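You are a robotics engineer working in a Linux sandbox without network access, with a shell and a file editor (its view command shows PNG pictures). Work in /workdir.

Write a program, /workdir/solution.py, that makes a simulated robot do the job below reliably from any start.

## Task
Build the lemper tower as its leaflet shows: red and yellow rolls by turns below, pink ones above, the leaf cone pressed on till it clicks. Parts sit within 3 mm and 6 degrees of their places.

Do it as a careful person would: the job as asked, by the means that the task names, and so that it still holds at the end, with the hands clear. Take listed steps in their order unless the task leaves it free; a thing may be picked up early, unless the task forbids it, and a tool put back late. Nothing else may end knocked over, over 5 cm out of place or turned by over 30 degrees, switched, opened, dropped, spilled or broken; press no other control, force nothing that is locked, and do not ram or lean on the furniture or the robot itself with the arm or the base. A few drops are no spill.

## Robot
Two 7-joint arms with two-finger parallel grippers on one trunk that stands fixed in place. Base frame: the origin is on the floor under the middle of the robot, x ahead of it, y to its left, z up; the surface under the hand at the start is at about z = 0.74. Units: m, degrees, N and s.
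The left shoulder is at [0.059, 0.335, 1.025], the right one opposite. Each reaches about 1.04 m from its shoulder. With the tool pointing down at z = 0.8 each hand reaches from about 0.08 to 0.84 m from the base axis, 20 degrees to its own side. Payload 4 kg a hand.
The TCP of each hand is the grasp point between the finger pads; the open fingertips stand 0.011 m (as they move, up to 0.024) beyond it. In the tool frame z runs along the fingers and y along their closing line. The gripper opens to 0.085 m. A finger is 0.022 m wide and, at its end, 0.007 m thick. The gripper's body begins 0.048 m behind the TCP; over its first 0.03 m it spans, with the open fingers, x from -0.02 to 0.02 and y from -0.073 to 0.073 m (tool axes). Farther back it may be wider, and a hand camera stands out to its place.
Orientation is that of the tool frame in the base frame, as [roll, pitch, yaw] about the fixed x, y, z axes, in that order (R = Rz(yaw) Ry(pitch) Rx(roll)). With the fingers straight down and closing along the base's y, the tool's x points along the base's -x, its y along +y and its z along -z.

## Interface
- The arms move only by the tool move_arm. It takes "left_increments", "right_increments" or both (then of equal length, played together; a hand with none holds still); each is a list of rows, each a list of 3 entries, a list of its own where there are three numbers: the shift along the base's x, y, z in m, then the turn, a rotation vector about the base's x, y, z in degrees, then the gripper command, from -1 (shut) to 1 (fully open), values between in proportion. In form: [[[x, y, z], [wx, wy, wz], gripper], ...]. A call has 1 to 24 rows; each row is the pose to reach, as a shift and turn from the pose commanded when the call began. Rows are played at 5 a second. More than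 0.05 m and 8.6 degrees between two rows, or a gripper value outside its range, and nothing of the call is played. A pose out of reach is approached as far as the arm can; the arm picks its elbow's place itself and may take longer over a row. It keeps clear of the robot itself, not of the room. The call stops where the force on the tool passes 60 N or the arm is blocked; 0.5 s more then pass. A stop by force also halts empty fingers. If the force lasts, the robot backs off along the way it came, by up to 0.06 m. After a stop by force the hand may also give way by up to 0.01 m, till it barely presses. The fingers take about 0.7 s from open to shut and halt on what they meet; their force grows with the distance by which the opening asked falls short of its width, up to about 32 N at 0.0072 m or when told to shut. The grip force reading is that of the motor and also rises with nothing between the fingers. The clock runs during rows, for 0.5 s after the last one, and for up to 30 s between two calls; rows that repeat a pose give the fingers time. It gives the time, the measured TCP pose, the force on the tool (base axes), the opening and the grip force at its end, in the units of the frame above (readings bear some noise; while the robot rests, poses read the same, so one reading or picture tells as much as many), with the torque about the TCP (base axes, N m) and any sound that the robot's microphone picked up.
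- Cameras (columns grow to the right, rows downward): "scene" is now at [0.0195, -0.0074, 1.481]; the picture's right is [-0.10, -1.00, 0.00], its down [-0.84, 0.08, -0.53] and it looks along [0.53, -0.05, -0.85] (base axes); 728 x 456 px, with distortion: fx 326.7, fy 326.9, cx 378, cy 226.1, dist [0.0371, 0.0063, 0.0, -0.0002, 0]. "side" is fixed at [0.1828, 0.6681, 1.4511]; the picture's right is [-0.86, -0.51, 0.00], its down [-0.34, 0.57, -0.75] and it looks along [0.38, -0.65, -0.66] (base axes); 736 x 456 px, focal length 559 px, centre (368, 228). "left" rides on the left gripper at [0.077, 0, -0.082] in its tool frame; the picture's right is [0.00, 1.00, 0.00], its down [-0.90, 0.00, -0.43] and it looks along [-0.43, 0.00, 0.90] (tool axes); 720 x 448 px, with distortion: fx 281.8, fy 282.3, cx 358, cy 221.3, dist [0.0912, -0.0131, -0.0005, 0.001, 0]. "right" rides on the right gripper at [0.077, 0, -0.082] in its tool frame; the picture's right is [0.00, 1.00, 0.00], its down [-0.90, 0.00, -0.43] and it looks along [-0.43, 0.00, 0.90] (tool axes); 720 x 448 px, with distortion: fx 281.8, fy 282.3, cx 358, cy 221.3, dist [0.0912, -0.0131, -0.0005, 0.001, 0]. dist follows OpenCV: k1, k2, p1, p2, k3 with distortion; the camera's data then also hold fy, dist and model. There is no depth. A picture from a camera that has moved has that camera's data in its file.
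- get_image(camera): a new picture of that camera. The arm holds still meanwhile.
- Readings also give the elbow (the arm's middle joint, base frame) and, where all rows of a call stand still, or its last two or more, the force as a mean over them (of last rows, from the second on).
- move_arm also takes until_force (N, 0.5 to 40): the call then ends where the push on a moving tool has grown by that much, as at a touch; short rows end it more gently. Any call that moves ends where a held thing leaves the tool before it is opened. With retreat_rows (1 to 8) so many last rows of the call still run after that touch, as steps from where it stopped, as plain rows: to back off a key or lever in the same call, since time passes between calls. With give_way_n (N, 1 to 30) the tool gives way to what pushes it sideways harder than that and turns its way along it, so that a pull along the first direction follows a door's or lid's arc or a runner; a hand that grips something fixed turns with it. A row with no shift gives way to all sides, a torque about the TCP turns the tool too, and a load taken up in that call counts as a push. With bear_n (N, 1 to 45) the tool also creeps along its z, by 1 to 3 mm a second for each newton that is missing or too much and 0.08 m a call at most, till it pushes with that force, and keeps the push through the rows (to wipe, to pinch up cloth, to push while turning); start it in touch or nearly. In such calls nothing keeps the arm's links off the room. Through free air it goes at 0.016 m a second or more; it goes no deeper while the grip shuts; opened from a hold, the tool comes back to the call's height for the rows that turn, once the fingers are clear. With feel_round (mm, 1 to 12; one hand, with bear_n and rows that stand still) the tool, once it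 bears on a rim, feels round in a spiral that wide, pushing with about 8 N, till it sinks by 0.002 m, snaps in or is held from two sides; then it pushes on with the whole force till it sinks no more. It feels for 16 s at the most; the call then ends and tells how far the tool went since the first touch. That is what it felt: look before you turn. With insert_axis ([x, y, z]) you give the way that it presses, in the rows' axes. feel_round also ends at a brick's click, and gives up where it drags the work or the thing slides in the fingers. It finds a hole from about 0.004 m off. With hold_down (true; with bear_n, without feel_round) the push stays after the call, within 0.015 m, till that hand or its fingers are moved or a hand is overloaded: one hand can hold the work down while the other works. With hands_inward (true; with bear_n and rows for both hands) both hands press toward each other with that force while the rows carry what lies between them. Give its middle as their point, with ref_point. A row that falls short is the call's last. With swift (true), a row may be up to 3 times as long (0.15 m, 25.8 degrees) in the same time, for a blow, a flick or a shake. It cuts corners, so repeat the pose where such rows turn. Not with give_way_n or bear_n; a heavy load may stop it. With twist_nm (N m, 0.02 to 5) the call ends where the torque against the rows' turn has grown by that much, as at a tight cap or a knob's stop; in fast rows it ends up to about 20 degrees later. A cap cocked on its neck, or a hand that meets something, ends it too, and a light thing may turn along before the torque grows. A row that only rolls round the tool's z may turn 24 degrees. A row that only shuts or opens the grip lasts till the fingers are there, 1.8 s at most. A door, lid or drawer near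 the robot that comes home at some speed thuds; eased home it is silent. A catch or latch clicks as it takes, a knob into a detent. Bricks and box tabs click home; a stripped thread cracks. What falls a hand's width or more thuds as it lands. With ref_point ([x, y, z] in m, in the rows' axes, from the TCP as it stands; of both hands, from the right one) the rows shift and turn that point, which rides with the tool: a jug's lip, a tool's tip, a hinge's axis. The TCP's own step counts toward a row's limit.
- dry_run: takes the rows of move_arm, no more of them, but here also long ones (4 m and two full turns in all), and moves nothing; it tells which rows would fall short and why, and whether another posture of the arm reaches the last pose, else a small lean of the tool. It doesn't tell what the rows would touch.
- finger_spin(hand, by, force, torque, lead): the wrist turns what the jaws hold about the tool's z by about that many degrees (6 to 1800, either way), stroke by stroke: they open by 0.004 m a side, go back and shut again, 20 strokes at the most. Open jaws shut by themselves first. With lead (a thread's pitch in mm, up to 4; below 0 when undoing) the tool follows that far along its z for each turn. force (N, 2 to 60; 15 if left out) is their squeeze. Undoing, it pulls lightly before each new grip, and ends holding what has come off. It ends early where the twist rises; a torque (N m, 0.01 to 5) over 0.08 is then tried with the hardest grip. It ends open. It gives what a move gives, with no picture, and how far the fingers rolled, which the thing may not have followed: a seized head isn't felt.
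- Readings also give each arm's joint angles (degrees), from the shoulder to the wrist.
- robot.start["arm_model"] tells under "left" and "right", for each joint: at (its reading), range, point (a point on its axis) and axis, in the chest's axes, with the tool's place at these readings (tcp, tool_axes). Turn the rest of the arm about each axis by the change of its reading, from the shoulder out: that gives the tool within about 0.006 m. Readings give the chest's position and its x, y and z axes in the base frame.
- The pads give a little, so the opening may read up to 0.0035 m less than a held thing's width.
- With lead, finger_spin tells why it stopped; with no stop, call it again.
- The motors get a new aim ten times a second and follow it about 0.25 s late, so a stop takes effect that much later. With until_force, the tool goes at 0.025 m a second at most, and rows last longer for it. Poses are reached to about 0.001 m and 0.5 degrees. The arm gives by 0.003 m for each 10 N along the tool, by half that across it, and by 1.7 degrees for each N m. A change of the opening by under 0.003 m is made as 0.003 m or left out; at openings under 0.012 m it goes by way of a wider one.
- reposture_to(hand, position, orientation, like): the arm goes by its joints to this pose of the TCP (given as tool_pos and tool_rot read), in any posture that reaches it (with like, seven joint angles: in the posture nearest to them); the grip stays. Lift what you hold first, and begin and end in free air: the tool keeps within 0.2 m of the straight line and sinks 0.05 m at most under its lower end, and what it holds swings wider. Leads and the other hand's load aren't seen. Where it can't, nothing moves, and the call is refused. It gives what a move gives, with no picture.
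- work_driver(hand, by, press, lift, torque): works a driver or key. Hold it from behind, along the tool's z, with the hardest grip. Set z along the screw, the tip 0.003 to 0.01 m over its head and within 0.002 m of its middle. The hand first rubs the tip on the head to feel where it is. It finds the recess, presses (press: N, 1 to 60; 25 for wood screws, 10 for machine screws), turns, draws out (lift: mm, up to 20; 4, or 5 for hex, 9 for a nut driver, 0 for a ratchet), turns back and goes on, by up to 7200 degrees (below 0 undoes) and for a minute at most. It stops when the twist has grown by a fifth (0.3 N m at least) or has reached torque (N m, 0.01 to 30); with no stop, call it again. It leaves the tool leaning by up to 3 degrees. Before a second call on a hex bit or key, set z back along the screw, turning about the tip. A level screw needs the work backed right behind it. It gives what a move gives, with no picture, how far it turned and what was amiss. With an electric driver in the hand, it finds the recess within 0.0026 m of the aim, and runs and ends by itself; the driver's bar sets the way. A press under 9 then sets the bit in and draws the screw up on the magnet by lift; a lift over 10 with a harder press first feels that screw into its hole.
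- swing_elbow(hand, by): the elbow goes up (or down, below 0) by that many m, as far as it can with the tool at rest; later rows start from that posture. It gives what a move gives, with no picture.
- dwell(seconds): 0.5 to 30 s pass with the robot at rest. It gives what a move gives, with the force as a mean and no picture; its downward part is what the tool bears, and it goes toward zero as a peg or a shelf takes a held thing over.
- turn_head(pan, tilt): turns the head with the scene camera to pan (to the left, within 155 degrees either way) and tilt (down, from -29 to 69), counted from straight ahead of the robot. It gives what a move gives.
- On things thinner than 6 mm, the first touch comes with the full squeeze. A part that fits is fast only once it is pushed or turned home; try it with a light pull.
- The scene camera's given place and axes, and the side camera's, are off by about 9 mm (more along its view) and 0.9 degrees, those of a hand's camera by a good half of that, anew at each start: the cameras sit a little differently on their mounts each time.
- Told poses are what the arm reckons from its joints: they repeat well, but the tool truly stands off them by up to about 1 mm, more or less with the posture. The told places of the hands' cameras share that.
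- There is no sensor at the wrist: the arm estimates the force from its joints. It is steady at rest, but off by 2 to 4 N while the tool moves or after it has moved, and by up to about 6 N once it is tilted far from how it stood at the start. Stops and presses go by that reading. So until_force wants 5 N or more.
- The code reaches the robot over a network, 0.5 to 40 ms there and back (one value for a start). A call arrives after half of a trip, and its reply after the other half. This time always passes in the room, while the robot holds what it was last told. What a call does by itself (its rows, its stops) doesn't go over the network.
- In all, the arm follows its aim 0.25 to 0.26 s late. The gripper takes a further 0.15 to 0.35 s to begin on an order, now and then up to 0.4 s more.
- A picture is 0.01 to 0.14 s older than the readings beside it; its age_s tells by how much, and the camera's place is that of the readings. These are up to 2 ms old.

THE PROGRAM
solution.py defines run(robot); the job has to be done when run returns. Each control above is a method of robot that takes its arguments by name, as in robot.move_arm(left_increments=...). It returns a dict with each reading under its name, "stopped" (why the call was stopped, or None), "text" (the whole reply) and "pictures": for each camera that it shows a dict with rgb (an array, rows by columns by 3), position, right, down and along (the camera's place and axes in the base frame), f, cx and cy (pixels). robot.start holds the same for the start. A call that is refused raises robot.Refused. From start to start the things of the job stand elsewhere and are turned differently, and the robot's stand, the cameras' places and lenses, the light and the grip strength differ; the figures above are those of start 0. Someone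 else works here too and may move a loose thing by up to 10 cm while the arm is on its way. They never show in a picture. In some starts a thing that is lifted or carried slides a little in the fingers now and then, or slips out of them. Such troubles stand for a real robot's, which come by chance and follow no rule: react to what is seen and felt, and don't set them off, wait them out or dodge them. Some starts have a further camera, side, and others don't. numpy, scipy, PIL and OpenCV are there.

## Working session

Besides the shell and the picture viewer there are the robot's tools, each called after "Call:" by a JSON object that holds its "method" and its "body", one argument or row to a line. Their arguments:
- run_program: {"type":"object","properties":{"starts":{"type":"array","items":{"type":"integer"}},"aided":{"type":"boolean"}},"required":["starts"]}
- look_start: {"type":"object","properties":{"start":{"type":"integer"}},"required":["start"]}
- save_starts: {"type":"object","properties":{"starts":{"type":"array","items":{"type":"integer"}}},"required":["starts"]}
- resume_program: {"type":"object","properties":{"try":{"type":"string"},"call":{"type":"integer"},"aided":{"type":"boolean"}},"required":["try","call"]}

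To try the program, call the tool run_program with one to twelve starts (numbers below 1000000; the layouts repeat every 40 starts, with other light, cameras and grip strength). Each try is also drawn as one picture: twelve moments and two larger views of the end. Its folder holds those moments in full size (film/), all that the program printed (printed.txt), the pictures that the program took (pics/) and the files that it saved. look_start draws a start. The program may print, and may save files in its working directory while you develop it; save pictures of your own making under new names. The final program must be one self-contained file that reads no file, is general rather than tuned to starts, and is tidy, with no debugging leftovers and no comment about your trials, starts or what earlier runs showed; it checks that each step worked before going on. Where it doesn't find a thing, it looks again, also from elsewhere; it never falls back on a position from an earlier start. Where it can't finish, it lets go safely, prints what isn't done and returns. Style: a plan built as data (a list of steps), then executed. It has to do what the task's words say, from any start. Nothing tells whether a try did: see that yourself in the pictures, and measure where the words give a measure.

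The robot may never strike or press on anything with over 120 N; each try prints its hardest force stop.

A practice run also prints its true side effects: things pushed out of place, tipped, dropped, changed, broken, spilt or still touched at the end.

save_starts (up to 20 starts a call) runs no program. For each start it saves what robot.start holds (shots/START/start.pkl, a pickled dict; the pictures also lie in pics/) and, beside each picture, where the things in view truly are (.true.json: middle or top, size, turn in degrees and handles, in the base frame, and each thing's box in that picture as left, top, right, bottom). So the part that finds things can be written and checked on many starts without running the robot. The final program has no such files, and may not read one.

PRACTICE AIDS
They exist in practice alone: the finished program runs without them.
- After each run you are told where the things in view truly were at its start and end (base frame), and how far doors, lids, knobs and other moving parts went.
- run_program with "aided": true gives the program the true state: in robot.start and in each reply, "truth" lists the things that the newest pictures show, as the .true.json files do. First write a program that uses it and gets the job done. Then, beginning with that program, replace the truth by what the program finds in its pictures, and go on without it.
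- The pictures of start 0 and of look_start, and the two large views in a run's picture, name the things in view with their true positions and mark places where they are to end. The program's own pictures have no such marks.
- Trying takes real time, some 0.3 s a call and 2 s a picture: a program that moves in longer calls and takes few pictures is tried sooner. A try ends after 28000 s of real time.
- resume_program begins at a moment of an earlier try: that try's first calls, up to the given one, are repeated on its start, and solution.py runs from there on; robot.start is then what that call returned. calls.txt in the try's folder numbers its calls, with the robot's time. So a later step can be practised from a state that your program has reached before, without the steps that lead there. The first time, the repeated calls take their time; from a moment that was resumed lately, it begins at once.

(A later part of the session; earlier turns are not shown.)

```bash
cd /workdir; grep -E '!!|choose|forget' runs/033_start55/log.txt | cut -c1-150 | sed 's/choose == //' | head -36
```

```text
[45 p20] red roll left cost 3.4 w38 (0.503 0.517 0.781 lean 2 cam -88)->(0.556 0.173 0.794 lean 0 cam 60) 
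[69 p25] red roll left cost 1.5 w38 (0.585 0.449 0.781 lean 3 cam 15)->(0.447 0.109 0.794 lean 0 cam 180) 
[91 p30] red roll left cost 27.1 w34 (0.360 0.265 0.775 lean 15 cam -56)->(0.349 0.240 0.775 lean 15 cam -0) STAGE tilt 90
[118 p36] red roll left cost 17.8 w60 (0.344 0.231 0.765 lean 60 cam 91)->(0.584 -0.085 0.777 lean 30 cam 180) STAGE tilt 0
[142 p41] red roll left cost 1.4 w38 (0.589 -0.085 0.781 lean 0 cam -90)->(0.556 0.045 0.792 lean 0 cam -60) 
[163 p46] yellow roll left cost 1.4 w38 (0.520 0.292 0.781 lean 1 cam 2)->(0.594 0.107 0.793 lean 0 cam -0) 
[184 p51] yellow roll left cost 1.6 w38 (0.635 0.525 0.780 lean 3 cam -45)->(0.485 0.172 0.793 lean 0 cam 120) 
[207 p56] yellow roll left cost 34.3 w60 (0.342 0.369 0.767 lean 33 cam 1)->(0.345 0.255 0.766 lean 60 cam -90) STAGE tilt 90
[232 p62] yellow roll left cost 17.9 w60 (0.345 0.235 0.765 lean 61 cam 90)->(0.470 0.292 0.777 lean 30 cam -30) STAGE tilt 0
[256 p67] yellow roll left cost 33.9 w60 (0.470 0.291 0.776 lean 31 cam -30)->(0.345 0.235 0.766 lean 60 cam 90) STAGE tilt 90
[280 p73] yellow roll left cost 17.8 w60 (0.345 0.234 0.766 lean 60 cam 91)->(0.470 0.292 0.777 lean 30 cam -30) STAGE tilt 0
[302 p78] yellow roll left cost 33.9 w60 (0.471 0.292 0.776 lean 31 cam -31)->(0.345 0.235 0.766 lean 60 cam 90) STAGE tilt 90
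[326 p84] yellow roll left cost 17.9 w60 (0.345 0.233 0.765 lean 60 cam 90)->(0.470 0.292 0.777 lean 30 cam -30) STAGE tilt 0
[348 p89] yellow roll left cost 34.0 w60 (0.471 0.292 0.776 lean 31 cam -30)->(0.345 0.235 0.766 lean 60 cam 90) STAGE tilt 90
[372 p95] yellow roll left cost 17.9 w60 (0.344 0.233 0.765 lean 60 cam 90)->(0.470 0.292 0.777 lean 30 cam -30) STAGE tilt 0
[394 p100] yellow roll left cost 33.9 w60 (0.471 0.292 0.776 lean 31 cam -30)->(0.345 0.235 0.766 lean 60 cam 90) STAGE tilt 90
[418 p106] yellow roll left cost 17.8 w60 (0.345 0.234 0.765 lean 60 cam 90)->(0.470 0.292 0.777 lean 30 cam -30) STAGE tilt 0
[440 p111] yellow roll left cost 33.9 w60 (0.470 0.293 0.776 lean 31 cam -30)->(0.345 0.235 0.766 lean 60 cam 90) STAGE tilt 90
[464 p117] yellow roll left cost 17.9 w60 (0.345 0.234 0.766 lean 60 cam 90)->(0.470 0.292 0.777 lean 30 cam -30) STAGE tilt 0
[486 p122] yellow roll left cost 34.0 w60 (0.470 0.292 0.776 lean 31 cam -31)->(0.345 0.235 0.766 lean 60 cam 90) STAGE tilt 90
[510 p128] yellow roll left cost 17.8 w60 (0.345 0.234 0.766 lean 60 cam 90)->(0.470 0.292 0.777 lean 30 cam -30) STAGE tilt 0
[532 p133] yellow roll left cost 33.9 w60 (0.471 0.291 0.776 lean 31 cam -30)->(0.345 0.235 0.766 lean 60 cam 90) STAGE tilt 90
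[556 p139] yellow roll left cost 17.8 w60 (0.344 0.234 0.765 lean 60 cam 90)->(0.470 0.292 0.777 lean 30 cam -30) STAGE tilt 0
[578 p144] yellow roll left cost 34.0 w60 (0.471 0.292 0.776 lean 31 cam -30)->(0.345 0.235 0.766 lean 60 cam 90) STAGE tilt 90
[602 p150] yellow roll left cost 17.8 w60 (0.345 0.234 0.766 lean 59 cam 90)->(0.470 0.292 0.777 lean 30 cam -30) STAGE tilt 0
[637 p157] forget yellow roll(0.4677 0.2936 0.7666 t2.1 h149.2)
[637 p157] !! Trouble: the yellow roll does not lie where it was put.
[646 p160] yellow roll left cost 1.3 w38 (0.467 0.293 0.782 lean 4 cam 59)->(0.483 0.047 0.793 lean 0 cam -120) 
[649 p161] forget yellow roll(0.4667 0.2920 0.7672 t4.3 h148.7)
[659 p164] yellow roll left cost 35.2 w60 (0.476 0.290 0.782 lean 31 cam -34)->(0.345 0.260 0.768 lean 60 cam -90) STAGE tilt 90
[688 p172] yellow roll left cost 17.8 w60 (0.346 0.237 0.766 lean 60 cam 91)->(0.470 0.292 0.777 lean 30 cam -30) STAGE tilt 0
[690 p173] yellow roll left cost 17.3 w60 (0.347 0.258 0.766 lean 60 cam -92)->(0.470 0.292 0.777 lean 30 cam -30) STAGE tilt 0
[719 p180] yellow roll left cost 1.4 w38 (0.468 0.294 0.782 lean 2 cam 60)->(0.483 0.047 0.793 lean 0 cam -120) 
[746 p187] spacer left cost 2.7 w25 (0.449 -0.299 0.803 lean 31 cam -1)->(0.520 0.114 0.815 lean 30 cam -90) 
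[764 p192] upper tier left cost 1.1 w25 (0.417 -0.136 0.793 lean 1 cam -18)->(0.520 0.108 0.863 lean 0 cam -0) 
[772 p195] upper tier left cost 1.1 w25 (0.417 -0.136 0.793 lean 1 cam -18)->(0.520 0.108 0.863 lean 0 cam -0) 
```

```bash
cd /workdir && wc -l src/*.py && ls runs | tail -20
```

```text
  150 src/10_head.py
  132 src/20_view.py
  298 src/30_shapes.py
  104 src/40_fit.py
  191 src/45_find.py
   96 src/47_terrain.py
  262 src/50_arm.py
  192 src/60_plan.py
  202 src/70_place.py
  355 src/80_build.py
 1982 total
031_start4
031_start7
032_start14
032_start25
032_start28
032_start31
032_start34
032_start37
032_start38
032_start6
033_start41
033_start45
033_start48
033_start49
033_start50
033_start51
033_start52
033_start53
033_start55
033_start56
```

```bash
cd /workdir && cat src/60_plan.py
```

```text
# ---------------------------------------------------------------------------- planning moves

Body = namedtuple("Body", "boxes points")
Hold = namedtuple("Hold", "cost place tool")
Move = namedtuple("Move", "cost arm grip pick put final")
Route = namedtuple("Route", "strain joints waypoints hub", defaults=[None])
LEAST_GAP, TRAVEL_GAP, SAG, STANDOFF, ROBOT_FRONT = 0.002, 0.016, 0.015, 0.06, 0.17
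MOST_STRAIN, STAGING_COST, MOST_OBLIQUE = 11, 7, 47


@lru_cache(None)
def hand_body(closed, opened):
    """The room that the hand takes while it goes from one opening to the other."""
    a, b = gripper_boxes(closed), gripper_boxes(opened)
    boxes = np.stack([np.minimum(a[:, 0], b[:, 0]), np.maximum(a[:, 1], b[:, 1])], 1)
    return Body(boxes, np.concatenate([box_points(*box, 0.008 if k < 4 else 0.02) for k, box in enumerate(boxes)]))


@lru_cache(None)
def load_body(shape):
    return Body(np.array([(shape.corners.min(0), shape.corners.max(0))]), shape.solid[::3])


def backed(tool, by):
    return tool @ pose(-by * Z)


def raised(place, z):
    return shifted(place, max(0, z - place[2, 3]) * Z)


def taut(heights):
    """The places along a row of heights on which a string rests that is pulled tight over them."""
    rests = [0]
    while rests[-1] < len(heights) - 1:
        ahead = heights[rests[-1] + 1:] - heights[rests[-1]]
        rests.append(rests[-1] + 1 + int(np.argmax(ahead / np.arange(1, len(ahead) + 1))))
    return rests


class Obstacles:
    """The terrain and the things that a hand and its load have to keep clear of."""

    def __init__(self, terrain, things):
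        self.ground = terrain.heights if terrain else EVEN_FLOOR
        self.points = np.concatenate([np.zeros((0, 3))] + [apply(t.pose, t.shape.solid) for t in things])

    @cached_property
    def skyline(self):
        """The height that a passing hand keeps above each cell; it would also clear a roll that is not known."""
        heights = np.maximum(self.ground, BOARD_Z + 0.036)
        np.maximum.at(heights, cells_at(self.points), self.points[:, 2])
        return ndimage.maximum_filter(heights, 1 + 2 * round(TRAVEL_GAP / CELL)) + TRAVEL_GAP

    def gap(self, place, body):
        """The body's distance from the nearest obstacle, up to 0.03."""
        points = apply(place, body.points)
        gap = min(0.03, (points[:, 2] - self.ground[cells_at(points)]).min(), points[:, 0].min() - ROBOT_FRONT)
        if gap > 0:
            near = self.points[self.points[:, 2] > points[:, 2].min() - gap]
            near = apply(inverse(place), near)
            near = near[((near > body.boxes[:, 0].min(0) - gap) & (near < body.boxes[:, 1].max(0) + gap)).all(1)]
            outside = np.maximum(np.maximum(body.boxes[:, :1] - near, near - body.boxes[:, 1:]), 0)
            gap = np.sqrt((outside ** 2).sum(-1).min(initial=gap ** 2))
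        return gap

    def clear(self, start, end, hand, margin=LEAST_GAP / 2):
        return all(self.gap(tool, hand) >= margin for tool in subdivide(start, [end], 0.015, 10))

    def route(self, arm, joints, start, end, hand, load=np.zeros((0, 3)), most_strain=MOST_STRAIN):
        """A low way up, across and down that is clear and suits the arm, or None; load are points in the hand."""
        for poses in crossings(start, end):
            points = np.array([apply(tool, np.r_[hand.points, load]) for tool in poses])
            points[:, len(hand.points):, 2] -= SAG
            lifts = (self.skyline[cells_at(points)] - points[..., 2]).max(1)
            heights = np.maximum(lifts, 0) + [tool[2, 3] for tool in poses]
            rests = taut(heights)
            stops = sorted({*rests, *range(0, len(poses), 8)})
            waypoints = [raised(poses[k], np.interp(k, rests, heights[rests])) for k in stops] + [end]
            if points[..., 0].min() > min(ROBOT_FRONT, points[0, :, 0].min() - 0.005):
                strain, last = arm.kinematics.follow(joints, waypoints)
                if (strain < max(most_strain, arm.kinematics.strain(joints) + 1) and self.clear(*waypoints[-2:], hand)
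                        and self.clear(start, waypoints[0], hand, min(LEAST_GAP / 2, self.gap(start, hand) - 0.0005))):
                    return Route(strain, last, waypoints)
        return None

    def approach(self, arm, target, hand):
        """The empty hand's way to the pose: from where it is or, if that strains the arm, from a hub."""
        kinematics = arm.kinematics
        direct = self.route(arm, arm.joints, arm.aim, target, hand)
        if direct and kinematics.strain(direct.joints) < kinematics.ease(target) + 2.5:
            return direct
        for hub in sorted(arm.hubs(), key=lambda hub: swing(hub, target))[:3]:
            route = self.route(arm, kinematics.best_posture(hub), hub, target, hand)
            if route and (not direct or kinematics.strain(route.joints) < kinematics.strain(direct.joints) - 1):
                return route._replace(hub=hub)
        return direct


class Planner:
    """Finds how to bring one thing to a goal: in one move, or by way of free spots on the table."""

    def __init__(self, arms, terrain, thing, others):
        self.arms, self.terrain, self.thing, self.others = arms, terrain, thing, others
        self.shape, self.obstacles = thing.shape, Obstacles(terrain, others)

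    def holds(self, place, most_oblique=90):
        """For each arm and grip, the best way to hold the thing as it lies at this place."""
        best = {}
        for twin, (k, grip) in product(self.shape.twins, enumerate(self.shape.grips)):
            tool = place @ twin @ grip.tool
            if tool[2, 2] > -0.4 or abs(tool[2, 1]) > 0.45 or obliqueness(tool) > most_oblique:
                continue
            gap = self.obstacles.gap(tool, hand_body(grip.width, grip.opening))
            if gap < LEAST_GAP:
                continue
            cost = grip.cost + (0.005 / gap) ** 2 + 6 * (1 + tool[2, 2]) + 8 * tool[2, 1] ** 2
            cost += 2 * ramp(obliqueness(tool), 35, 85)
            for rank, arm in enumerate(self.arms):
                strain = arm.kinematics.ease(tool)
                if strain < MOST_STRAIN - 3 and cost + strain + rank < best.get((arm, k), (np.inf,))[0]:
                    best[arm, k] = Hold(cost + strain + rank, place @ twin, tool)
        return best

    def spots(self, near):
        """A few free, level spots, well away from the table's edge."""
        terrain = self.terrain
        room = ndimage.distance_transform_edt(~(terrain.taken | footprints(self.others, 0))) * CELL
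        level = ~grown(terrain.board, 0.05) | ~grown(~terrain.board, 0.05)
        usable = level & (room > self.shape.size + 0.01) & ~grown(~terrain.table, 0.048)
        worth = np.minimum(room, 0.10) - 0.12 * np.linalg.norm(GRID[..., :2] - near[:2], axis=-1)
        worth -= 0.3 * np.maximum(0, np.abs(GRID[..., 0] - 0.45) - 0.1)
        for _ in range(4):
            if usable.any():
                cell = np.unravel_index(np.argmax(np.where(usable, worth, -np.inf)), worth.shape)
                usable &= np.linalg.norm(GRID - GRID[cell], axis=-1) > 0.13
                yield GRID[cell] + terrain.support[cell] * Z

    def stages(self, near):
        """The poses in which the thing may be put down for a while."""
        for spot, rest in product(self.spots(near), self.shape.rests[:self.shape.steady]):
            upright = rest[2, 2] > 0.99 and self.shape.round
            for yaw in [0] if upright else np.arange(0, self.shape.period, 30):
                yield lying(self.shape, turn(Z, yaw) @ rest, spot)

    def moves(self, goal, patient):
        """The first moves of the ways to the goal, or to any free spot, the best ones first.

        Unless patient, only the easy moves that lead straight to the goal.
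        """
        here, there = self.holds(self.thing.pose), {} if goal is None else self.holds(goal, MOST_OBLIQUE)
        direct = [Move(here[key].cost + there[key].cost, key[0], self.shape.grips[key[1]], here[key], there[key], True)
                  for key in here if key in there]
        if not patient or not here or not (there or goal is None):
            return sorted((move for move in direct if move.cost < 10), key=lambda move: move.cost)
        near = self.thing.middle if goal is None else (self.thing.middle + goal[:3, 3]) / 2
        stages = [self.holds(place) for place in self.stages(near)]
        to_go, values = {key: hold.cost for key, hold in there.items()}, np.zeros(len(stages))
        for _ in range(3 if there else 0):
            values = [STAGING_COST + min((hold.cost + to_go.get(key, np.inf) for key, hold in stage.items()),
                                         default=np.inf) for stage in stages]
            for stage, value in zip(stages, values):
                for key, hold in stage.items():
                    to_go[key] = min(to_go.get(key, np.inf), hold.cost + value)
        staged = [Move(here[key].cost + hold.cost + value, key[0], self.shape.grips[key[1]], here[key], hold, False)
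                  for stage, value in zip(stages, values) if value < np.inf
                  for key, hold in stage.items() if key in here]
        return sorted(staged + [move for move in direct if move.cost >= 10], key=lambda move: move.cost)[:60]

    def carry(self, arm, joints, start, end, grip, inside, rise, most_strain=MOST_STRAIN):
        """The way for the held thing from one tool pose to rise above another, or None."""
        hand, entry = hand_body(grip.width, grip.width), shifted(end, rise * Z)
        load = apply(inside, load_body(self.shape).points)
        route = self.obstacles.route(arm, joints, start, entry, hand, load, most_strain)
        if route and self.obstacles.clear(entry, end, hand):
            if arm.kinematics.follow(route.joints, [end, backed(end, STANDOFF)])[0] < most_strain:
                return route
        return None

    def works(self, move, rise):
        """Whether the hand gets in, across and out again."""
        arm, grip, pick, put = move.arm, move.grip, move.pick.tool, move.put.tool
        hand = hand_body(grip.opening, grip.opening)
        if not all(self.obstacles.clear(tool, backed(tool, STANDOFF), hand, LEAST_GAP) for tool in (pick, put)):
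            return False
        route = self.obstacles.approach(arm, backed(pick, STANDOFF), hand)
        if route is None:
            return False
        strain, joints = arm.kinematics.follow(route.joints, [pick])
        return strain < MOST_STRAIN and bool(self.carry(arm, joints, pick, put, grip, inverse(grip.tool), rise))
```

```bash
cd /workdir && cat src/80_build.py
```

```text
# ---------------------------------------------------------------------------------- building

Step = namedtuple("Step", "part tray place rise covers", defaults=[False])
Load = namedtuple("Load", "thing move origin inside")
LIFT, ENTRY, MOST_SLIDE = 0.03, 0.012, 0.008
MOST_OFFSET, MOST_TILT = 0.0025, 3.5
MOST_TROUBLES, MOST_MOVES = 10, 120


def make_plan():
    """The leaflet's steps.

    place is the part's pose on its tray, and rise how far above that it starts down. A part that
    covers the rolls below it goes on only after these have been measured once more.
    """
    base, tier = Base(), Tier()
    pole, deck, sleeve = base.post[1], base.floor + Spacer.length, tier.post[1]
    return [*(Step("red roll", "base", base.seat(k), LIFT) for k in (1, 3, 5)),
            *(Step("yellow roll", "base", base.seat(k), LIFT) for k in (0, 2, 4)),
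            Step("spacer", "base", pose((base.floor + Spacer.length / 2) * Z), pole - base.floor + ENTRY),
            Step("upper tier", "base", pose(deck * Z), pole - deck + ENTRY, covers=True),
            *(Step("pink roll", "upper tier", tier.seat(k), LIFT) for k in (0, 1, 2)),
            Step("cone", "upper tier", pose(sleeve * Z), pole - deck - sleeve + ENTRY, covers=True)]


def misfit(shape, place, goal):
    """How far a thing is from its goal, as a share of what is allowed."""
    offset = np.linalg.norm((place[:3, 3] - goal[:3, 3]) * (1, 1, 0.7))
    askew = min(angle(place[:3, 2], (goal @ twin)[:3, 2]) for twin in shape.twins[:2])
    if shape.round:
        return max(offset / MOST_OFFSET, askew / shape.leeway)
    return max(offset / MOST_OFFSET, askew / MOST_TILT, min(swing(place, goal @ t) for t in shape.twins) / shape.leeway)


def has_clicked(arm):
    return "snap" in arm.heard or "click" in arm.heard


class Builder(Workplace):
    """Carries out the steps of the plan."""

    def __init__(self, robot, plan):
        super().__init__(robot)
        self.plan, self.failed, self.doubted, self.load = plan, [], [], None
        self.clicked, self.inspected, self.trusted = False, True, True

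    def tray(self, step):
        return next(iter(self.named(step.tray)), None)

    def goal(self, step):
        return self.tray(step).pose @ step.place

    def seated(self, thing, step):
        """Whether the thing is the step's part in its place; for the cone, the click is the proof."""
        if thing.shape.name != step.part or self.tray(step) is None:
            return False
        allowed = 4 * self.clicked if step.part == "cone" else 2.3 if self.riders(thing) else 1
        return misfit(thing.shape, thing.pose, self.goal(step)) < allowed

    def done(self, step):
        return any(self.seated(thing, step) for thing in self.things)

    def settle(self):
        """Notes which things sit in their places; the others are loose."""
        def worth(place):
            return place[0, 0] / 2 + sum(
                thing.shape.name == step.part and misfit(thing.shape, thing.pose, place @ step.place) < 1
                for step, thing in product(self.plan, self.things) if step.tray == "base")

        for base in self.named("base"):
            if not self.riders(base):
                base.pose = max((level(base.pose) @ twin for twin in base.shape.twins), key=worth)
        for thing in self.things:
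            thing.on = next((self.tray(step) for step in self.plan if self.seated(thing, step)), None)

    def loose(self, name):
        return [thing for thing in self.named(name) if thing.on is None]

    def on_pole(self, name):
        """The poses that the part may have if it has fallen onto the pole."""
        shape = self.shapes[name]
        return [self.goal(step) @ turn(Z, yaw) for step in self.plan if step.part == name and self.tray(step)
                for yaw in ([] if shape.soft else [0] if shape.round else range(0, 120, 8))]

    def choose(self, things, step):
        """The best first move for one of the things toward the step's goal, or toward a free spot."""
        for patient in (False, True):
            choices = []
            for thing in things:
                planner = Planner(self.arms, self.terrain, thing, self.without(thing))
                for move in planner.moves(self.goal(step) if step else None, patient):
                    tried = any(arm is move.arm and distance(tool, move.pick.tool) < 0.003
                                and swing(tool, move.pick.tool) < 5 for arm, tool in self.failed)
                    if not tried and planner.works(move, step.rise if move.final else LIFT):
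                        choices.append((thing, move))
                        break
            if choices:
                return min(choices, key=lambda choice: choice[1].cost)
        return None

    def next_move(self, step):
        """A thing and its move: the step's part, or something that is in that part's way."""
        shape, parts = self.shapes[step.part], self.loose(step.part)
        movable = [thing for thing in self.without(*self.named("base")) if thing.on is None]
        strays = [thing for thing in movable if Obstacles(None, [thing]).gap(self.goal(step), load_body(shape)) < 0.001]
        neighbours = [thing for thing in movable
                      if any(0 < np.linalg.norm(thing.middle - p.middle) < 0.07 + thing.shape.size for p in parts)]
        return (self.choose([thing for thing in strays if thing in parts] if strays else parts, step)
                or self.choose(strays or neighbours, None))

    def advance(self, step):
        """Does the next thing that brings the step nearer to being done."""
        wanted = [thing.shape.name for thing in self.lost]
        wanted += [step.tray] * (self.tray(step) is None) + [step.part] * (not self.loose(step.part))
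        if wanted:
            return self.seek(self.shapes[wanted[0]], self.on_pole(wanted[0]))
        choice = self.next_move(step)
        if choice is None:
            self.failed = []
            for thing in self.loose(step.part):
                self.forget(thing)
            raise Trouble(f"there is no way to bring the {step.part} to its place")
        thing, move = choice
        if move.final and step.covers and not (self.inspected and move.arm is self.arms[0]):
            return self.inspect([move.arm])
        if self.pick(thing, move):
            self.deliver(step if move.final else None)

    def pick(self, thing, move):
        """Takes the thing; false if a last look shows that the move has to be planned anew."""
        arm, grip, shape, planned = move.arm, move.grip, thing.shape, thing.pose
        self.use(arm)
        self.failed.append((arm, move.pick.tool))
        views, known = [], list(self.things)
        if obliqueness(move.pick.tool) > 40:
            views = self.tour(arm, sorted(self.viewpoints(arm, thing.middle, 0.2),
                                          key=lambda tool: swing(tool, move.pick.tool))[:1])
        arm.grip = grip.opening
        self.travel(arm, backed(move.pick.tool, STANDOFF))
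        views.append(arm.look())
        place, merit = recognise(shape, planned, views, self.without(thing), (0.006, 0.006, 0.002, 3, 3, 10))
        if merit < (LIKELY if any(distance(planned, earlier) < 0.006 for earlier in self.doubted) else shape.sure):
            self.doubted.append(planned)
            self.forget(thing)
            return False
        thing.pose = self.terrain.rested(shape, place)
        self.review(views)
        self.settle()
        target = thing.pose @ inverse(planned) @ move.pick.tool
        gap = Obstacles(self.terrain, self.without(thing)).gap(target, hand_body(grip.width, grip.opening))
        if thing.on or known != self.things:
            self.failed.pop()
            return False
        if gap < LEAST_GAP / 2 or distance(target, move.pick.tool) > 0.008 or swing(target, move.pick.tool) > 12:
            return False
        arm.go([backed(target, 0.035)])
        if not arm.feel(target, 5):
            raise Trouble(f"the fingers met something on their way to the {shape.name}")
        self.load = Load(thing, move, arm.aim, inverse(grip.tool))
        arm.grasp(grip.width, shape.soft)
        if not arm.holds():
            raise Trouble(f"the fingers did not get hold of the {shape.name}")
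        return True

    def watch(self, step=None):
        """Sees how the load sits in the fingers, and where the step's tray stands; returns how far it has slid."""
        arm, (thing, _, _, before) = self.arms[0], self.load
        if not arm.holds():
            raise Trouble(f"the {thing.shape.name} has slipped out of the fingers")
        view = arm.look()
        inside = in_hand(thing.shape, before, view)
        if inside is None:
            raise Trouble(f"the {thing.shape.name} is not seen in the hand")
        self.load, thing.pose = self.load._replace(inside=inside), arm.tool @ inside
        if step and not isinstance(thing.shape, Tray) and not self.follow_tray(self.tray(step), [view], 0.37):
            self.inspected = self.trusted = False
            raise Trouble(f"the {step.tray} is not where it was")
        return distance(before, inside)

    def way_to(self, end, rise):
        """The loaded hand's waypoints to rise above a pose of the tool, or None."""
        arm, (thing, move, _, inside) = self.arms[0], self.load
        planner = Planner([arm], self.terrain, thing, self.without(thing))
        route = planner.carry(arm, arm.joints, arm.aim, end, move.grip, inside, rise, MOST_STRAIN + 4)
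        return route and route.waypoints

    def line_up(self, step):
        """Brings the load above its place, on the step's tray or on a free spot; returns the tool's goal."""
        arm, (thing, move, _, _) = self.arms[0], self.load
        rise = step.rise if step else LIFT
        put = inverse(self.tray(step).pose) @ move.put.place if step else move.put.place

        def target():
            return (self.tray(step).pose @ put if step else put) @ inverse(self.load.inside)

        for _ in range(4):
            waypoints = self.way_to(target(), rise)
            if not waypoints:
                raise Trouble(f"there is no way to carry the {thing.shape.name} as it is held")
            for leg in (waypoints[:-1], waypoints[-1:]):
                arm.go(leg, step=0.03)
                self.watch(step)
                entry = shifted(target(), rise * Z)
                if distance(entry, waypoints[-1]) > 0.005 or swing(entry, waypoints[-1]) > 6:
                    break
            else:
                arm.go([entry])
                return target()
        raise Trouble(f"the {thing.shape.name} does not stay still in the fingers")

    def deliver(self, step):
        """Takes the load to the step's place, or without a step to its move's free spot."""
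        arm, thing = self.arms[0], self.load.thing
        arm.go([shifted(arm.aim, LIFT * Z)], step=0.015)
        if self.watch() > MOST_SLIDE:
            raise Trouble(f"the {thing.shape.name} has slid in the fingers")
        target = self.line_up(step)
        if step and not thing.shape.soft:
            self.thread(arm, target, step)
        elif not arm.feel(shifted(target, -0.002 * Z), 5) and distance(arm.tool, target) > 0.007:
            raise Trouble(f"the {thing.shape.name} met something on its way down")
        self.release(upward=bool(step) and step.part == "cone")
        self.inspected, self.failed = False, []
        self.check(thing, step)

    def thread(self, arm, target, step):
        """Slides the held part down the pole till it sits; the cone is pressed on till it clicks."""
        def above():
            return arm.tool[2, 3] - target[2, 3]

        arm.heard = ""
        for _ in range(3):
            arm.feel(shifted(arm.aim, (target[2, 3] - arm.aim[2, 3] - 0.003) * Z), 8)
            if above() < step.rise - ENTRY - 0.006:
                break
            arm.press(8, 4, feel_round=5)
        if above() > step.rise - ENTRY - 0.006:
            raise Trouble(f"the {step.part} does not find the pole")
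        if step.part == "cone":
            for force in (10, 14, 18, 22, 26, 30):
                if not has_clicked(arm) and above() > -0.005:
                    arm.press(force, 6)
            self.clicked = has_clicked(arm)
        elif above() > 0.004:
            raise Trouble(f"the {step.part} does not go down the pole")
        elif not self.load.thing.shape.round:
            self.true_up(self.goal(step))

    def true_up(self, goal):
        """Turns the held tray on the pole till its pockets stand as they should."""
        arm, thing = self.arms[0], self.load.thing
        for _ in range(3):
            self.watch()
            error = wrap(heading(goal[:3, 0]) - heading(thing.pose[:3, 0]), thing.shape.period)
            if abs(error) < 1:
                break
            arm.go([turned(arm.aim, Z, error, thing.pose[:3, 3])])

    def release(self, upward=False):
        """Lets the load go and draws the fingers back; upward, they first rise clear of what lies under them."""
        arm, (thing, move, _, inside) = self.arms[0], self.load
        thing.pose, self.load = arm.tool @ inside, None
        arm.set_grip(move.grip.opening)
        if upward:
            arm.play([shifted(arm.aim, LIFT * Z)] * 3)
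        arm.move([backed(arm.aim, STANDOFF)], step=0.025)

    def check(self, thing, step):
        """Measures where a thing that was let go has come to rest."""
        shape = thing.shape
        if step and step.part == "cone":
            if not self.clicked:
                raise Trouble("the cone has not clicked")
            return
        for second_look in (False, True):
            views = self.examine(thing.middle, 0.2, 2) if second_look else [self.arms[0].look()]
            if step and not isinstance(shape, Tray):
                self.follow_tray(self.tray(step), views)
            place, merit = recognise(shape, thing.pose, views, self.without(thing), (0.004, 0.004, 0.002, 4, 4, 6))
            if step and abs(place[2, 3] - self.goal(step)[2, 3]) < 0.004:
                place[2, 3] = self.goal(step)[2, 3]
            if merit > shape.sure and (not step or misfit(shape, place, self.goal(step)) < 0.8):
                break
        thing.pose = self.terrain.rested(shape, place)
        if merit < shape.sure:
            self.forget(thing)
        if merit < shape.sure or step and not self.seated(thing, step):
            raise Trouble(f"the {shape.name} does not lie where it was put")

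    def inspect(self, arms=None):
        """Measures the top tray of the tower, and the rolls on it, afresh."""
        self.trusted = True
        tray = next(iter([tier for tier in self.named("upper tier") if tier.on] + self.named("base")), None)
        if tray is None:
            raise Trouble("the tower is not to be seen")
        views = self.examine(tray.pose[:3, 3] + 0.03 * Z, 0.27, 3, arms)
        if not (self.follow_tray(tray, views) or self.relocate(tray, views)):
            self.forget(tray)
            raise Trouble(f"the {tray.shape.name} is not where it was")
        for roll in [thing for thing in self.things if thing.on is tray and thing.shape.soft]:
            roll.pose, merit = refine(roll.shape, roll.pose, views, self.without(roll), (0.004, 0.004, 0.004, 8, 8, 5))
            if merit < LIKELY:
                self.forget(roll)
        self.review(views)
        self.inspected = True

    def put_back(self):
        """Lowers the load onto the place that it was taken from."""
        arm, origin = self.arms[0], self.load.origin
        for _ in range(3):
            if arm.holds() and (np.linalg.norm(arm.aim[:2, 3] - origin[:2, 3]) > 0.005 or swing(arm.aim, origin) > 5):
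                arm.move(self.way_to(origin, LIFT) or [raised(arm.aim, 1.0), raised(origin, 1.0)], step=0.03)
        if arm.holds():
            slid = (arm.aim @ self.load.inside)[2, 3] - (arm.aim @ inverse(self.load.move.grip.tool))[2, 3]
            arm.feel(shifted(arm.aim, (origin[2, 3] - arm.aim[2, 3] - min(slid, 0)) * Z), 5)

    def recover(self):
        """After trouble, leaves the hand empty and clear; what it held is then looked for anew."""
        arm = self.arms[0]
        if self.load:
            thing = self.load.thing
            self.put_back()
            self.release()
            self.forget(thing)
        elif arm.aim[2, 3] < 0.95:
            arm.move([backed(arm.aim, 0.04)], step=0.025)

    def attempt(self, action, *arguments):
        """Whether the action went through without trouble."""
        try:
            action(*arguments)
        except (Trouble, self.arms[0].robot.Refused, np.linalg.LinAlgError) as trouble:
            print(f"Trouble: {trouble}.")
            return False
        return True

    def build(self):
        troubles, step = 0, None
        for _ in range(MOST_MOVES):
            self.settle()
            previous, step = step, next((step for step in self.plan if not self.done(step)), None)
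            troubles *= step is previous
            if troubles >= MOST_TROUBLES or self.inspected and (self.clicked or step is None):
                break
            if not (self.attempt(self.advance, step) if step and self.trusted and not self.clicked
                    else self.attempt(self.inspect)):
                troubles += 1
                self.attempt(self.recover)
        self.attempt(self.park, self.arms[0])
        undone = [f"{step.part} on the {step.tray}" for step in self.plan if not self.done(step)]
        print(f"Not done: {', '.join(undone)}." if undone else "The tower is built.")


def run(robot):
    Builder(robot, make_plan()).build()
```

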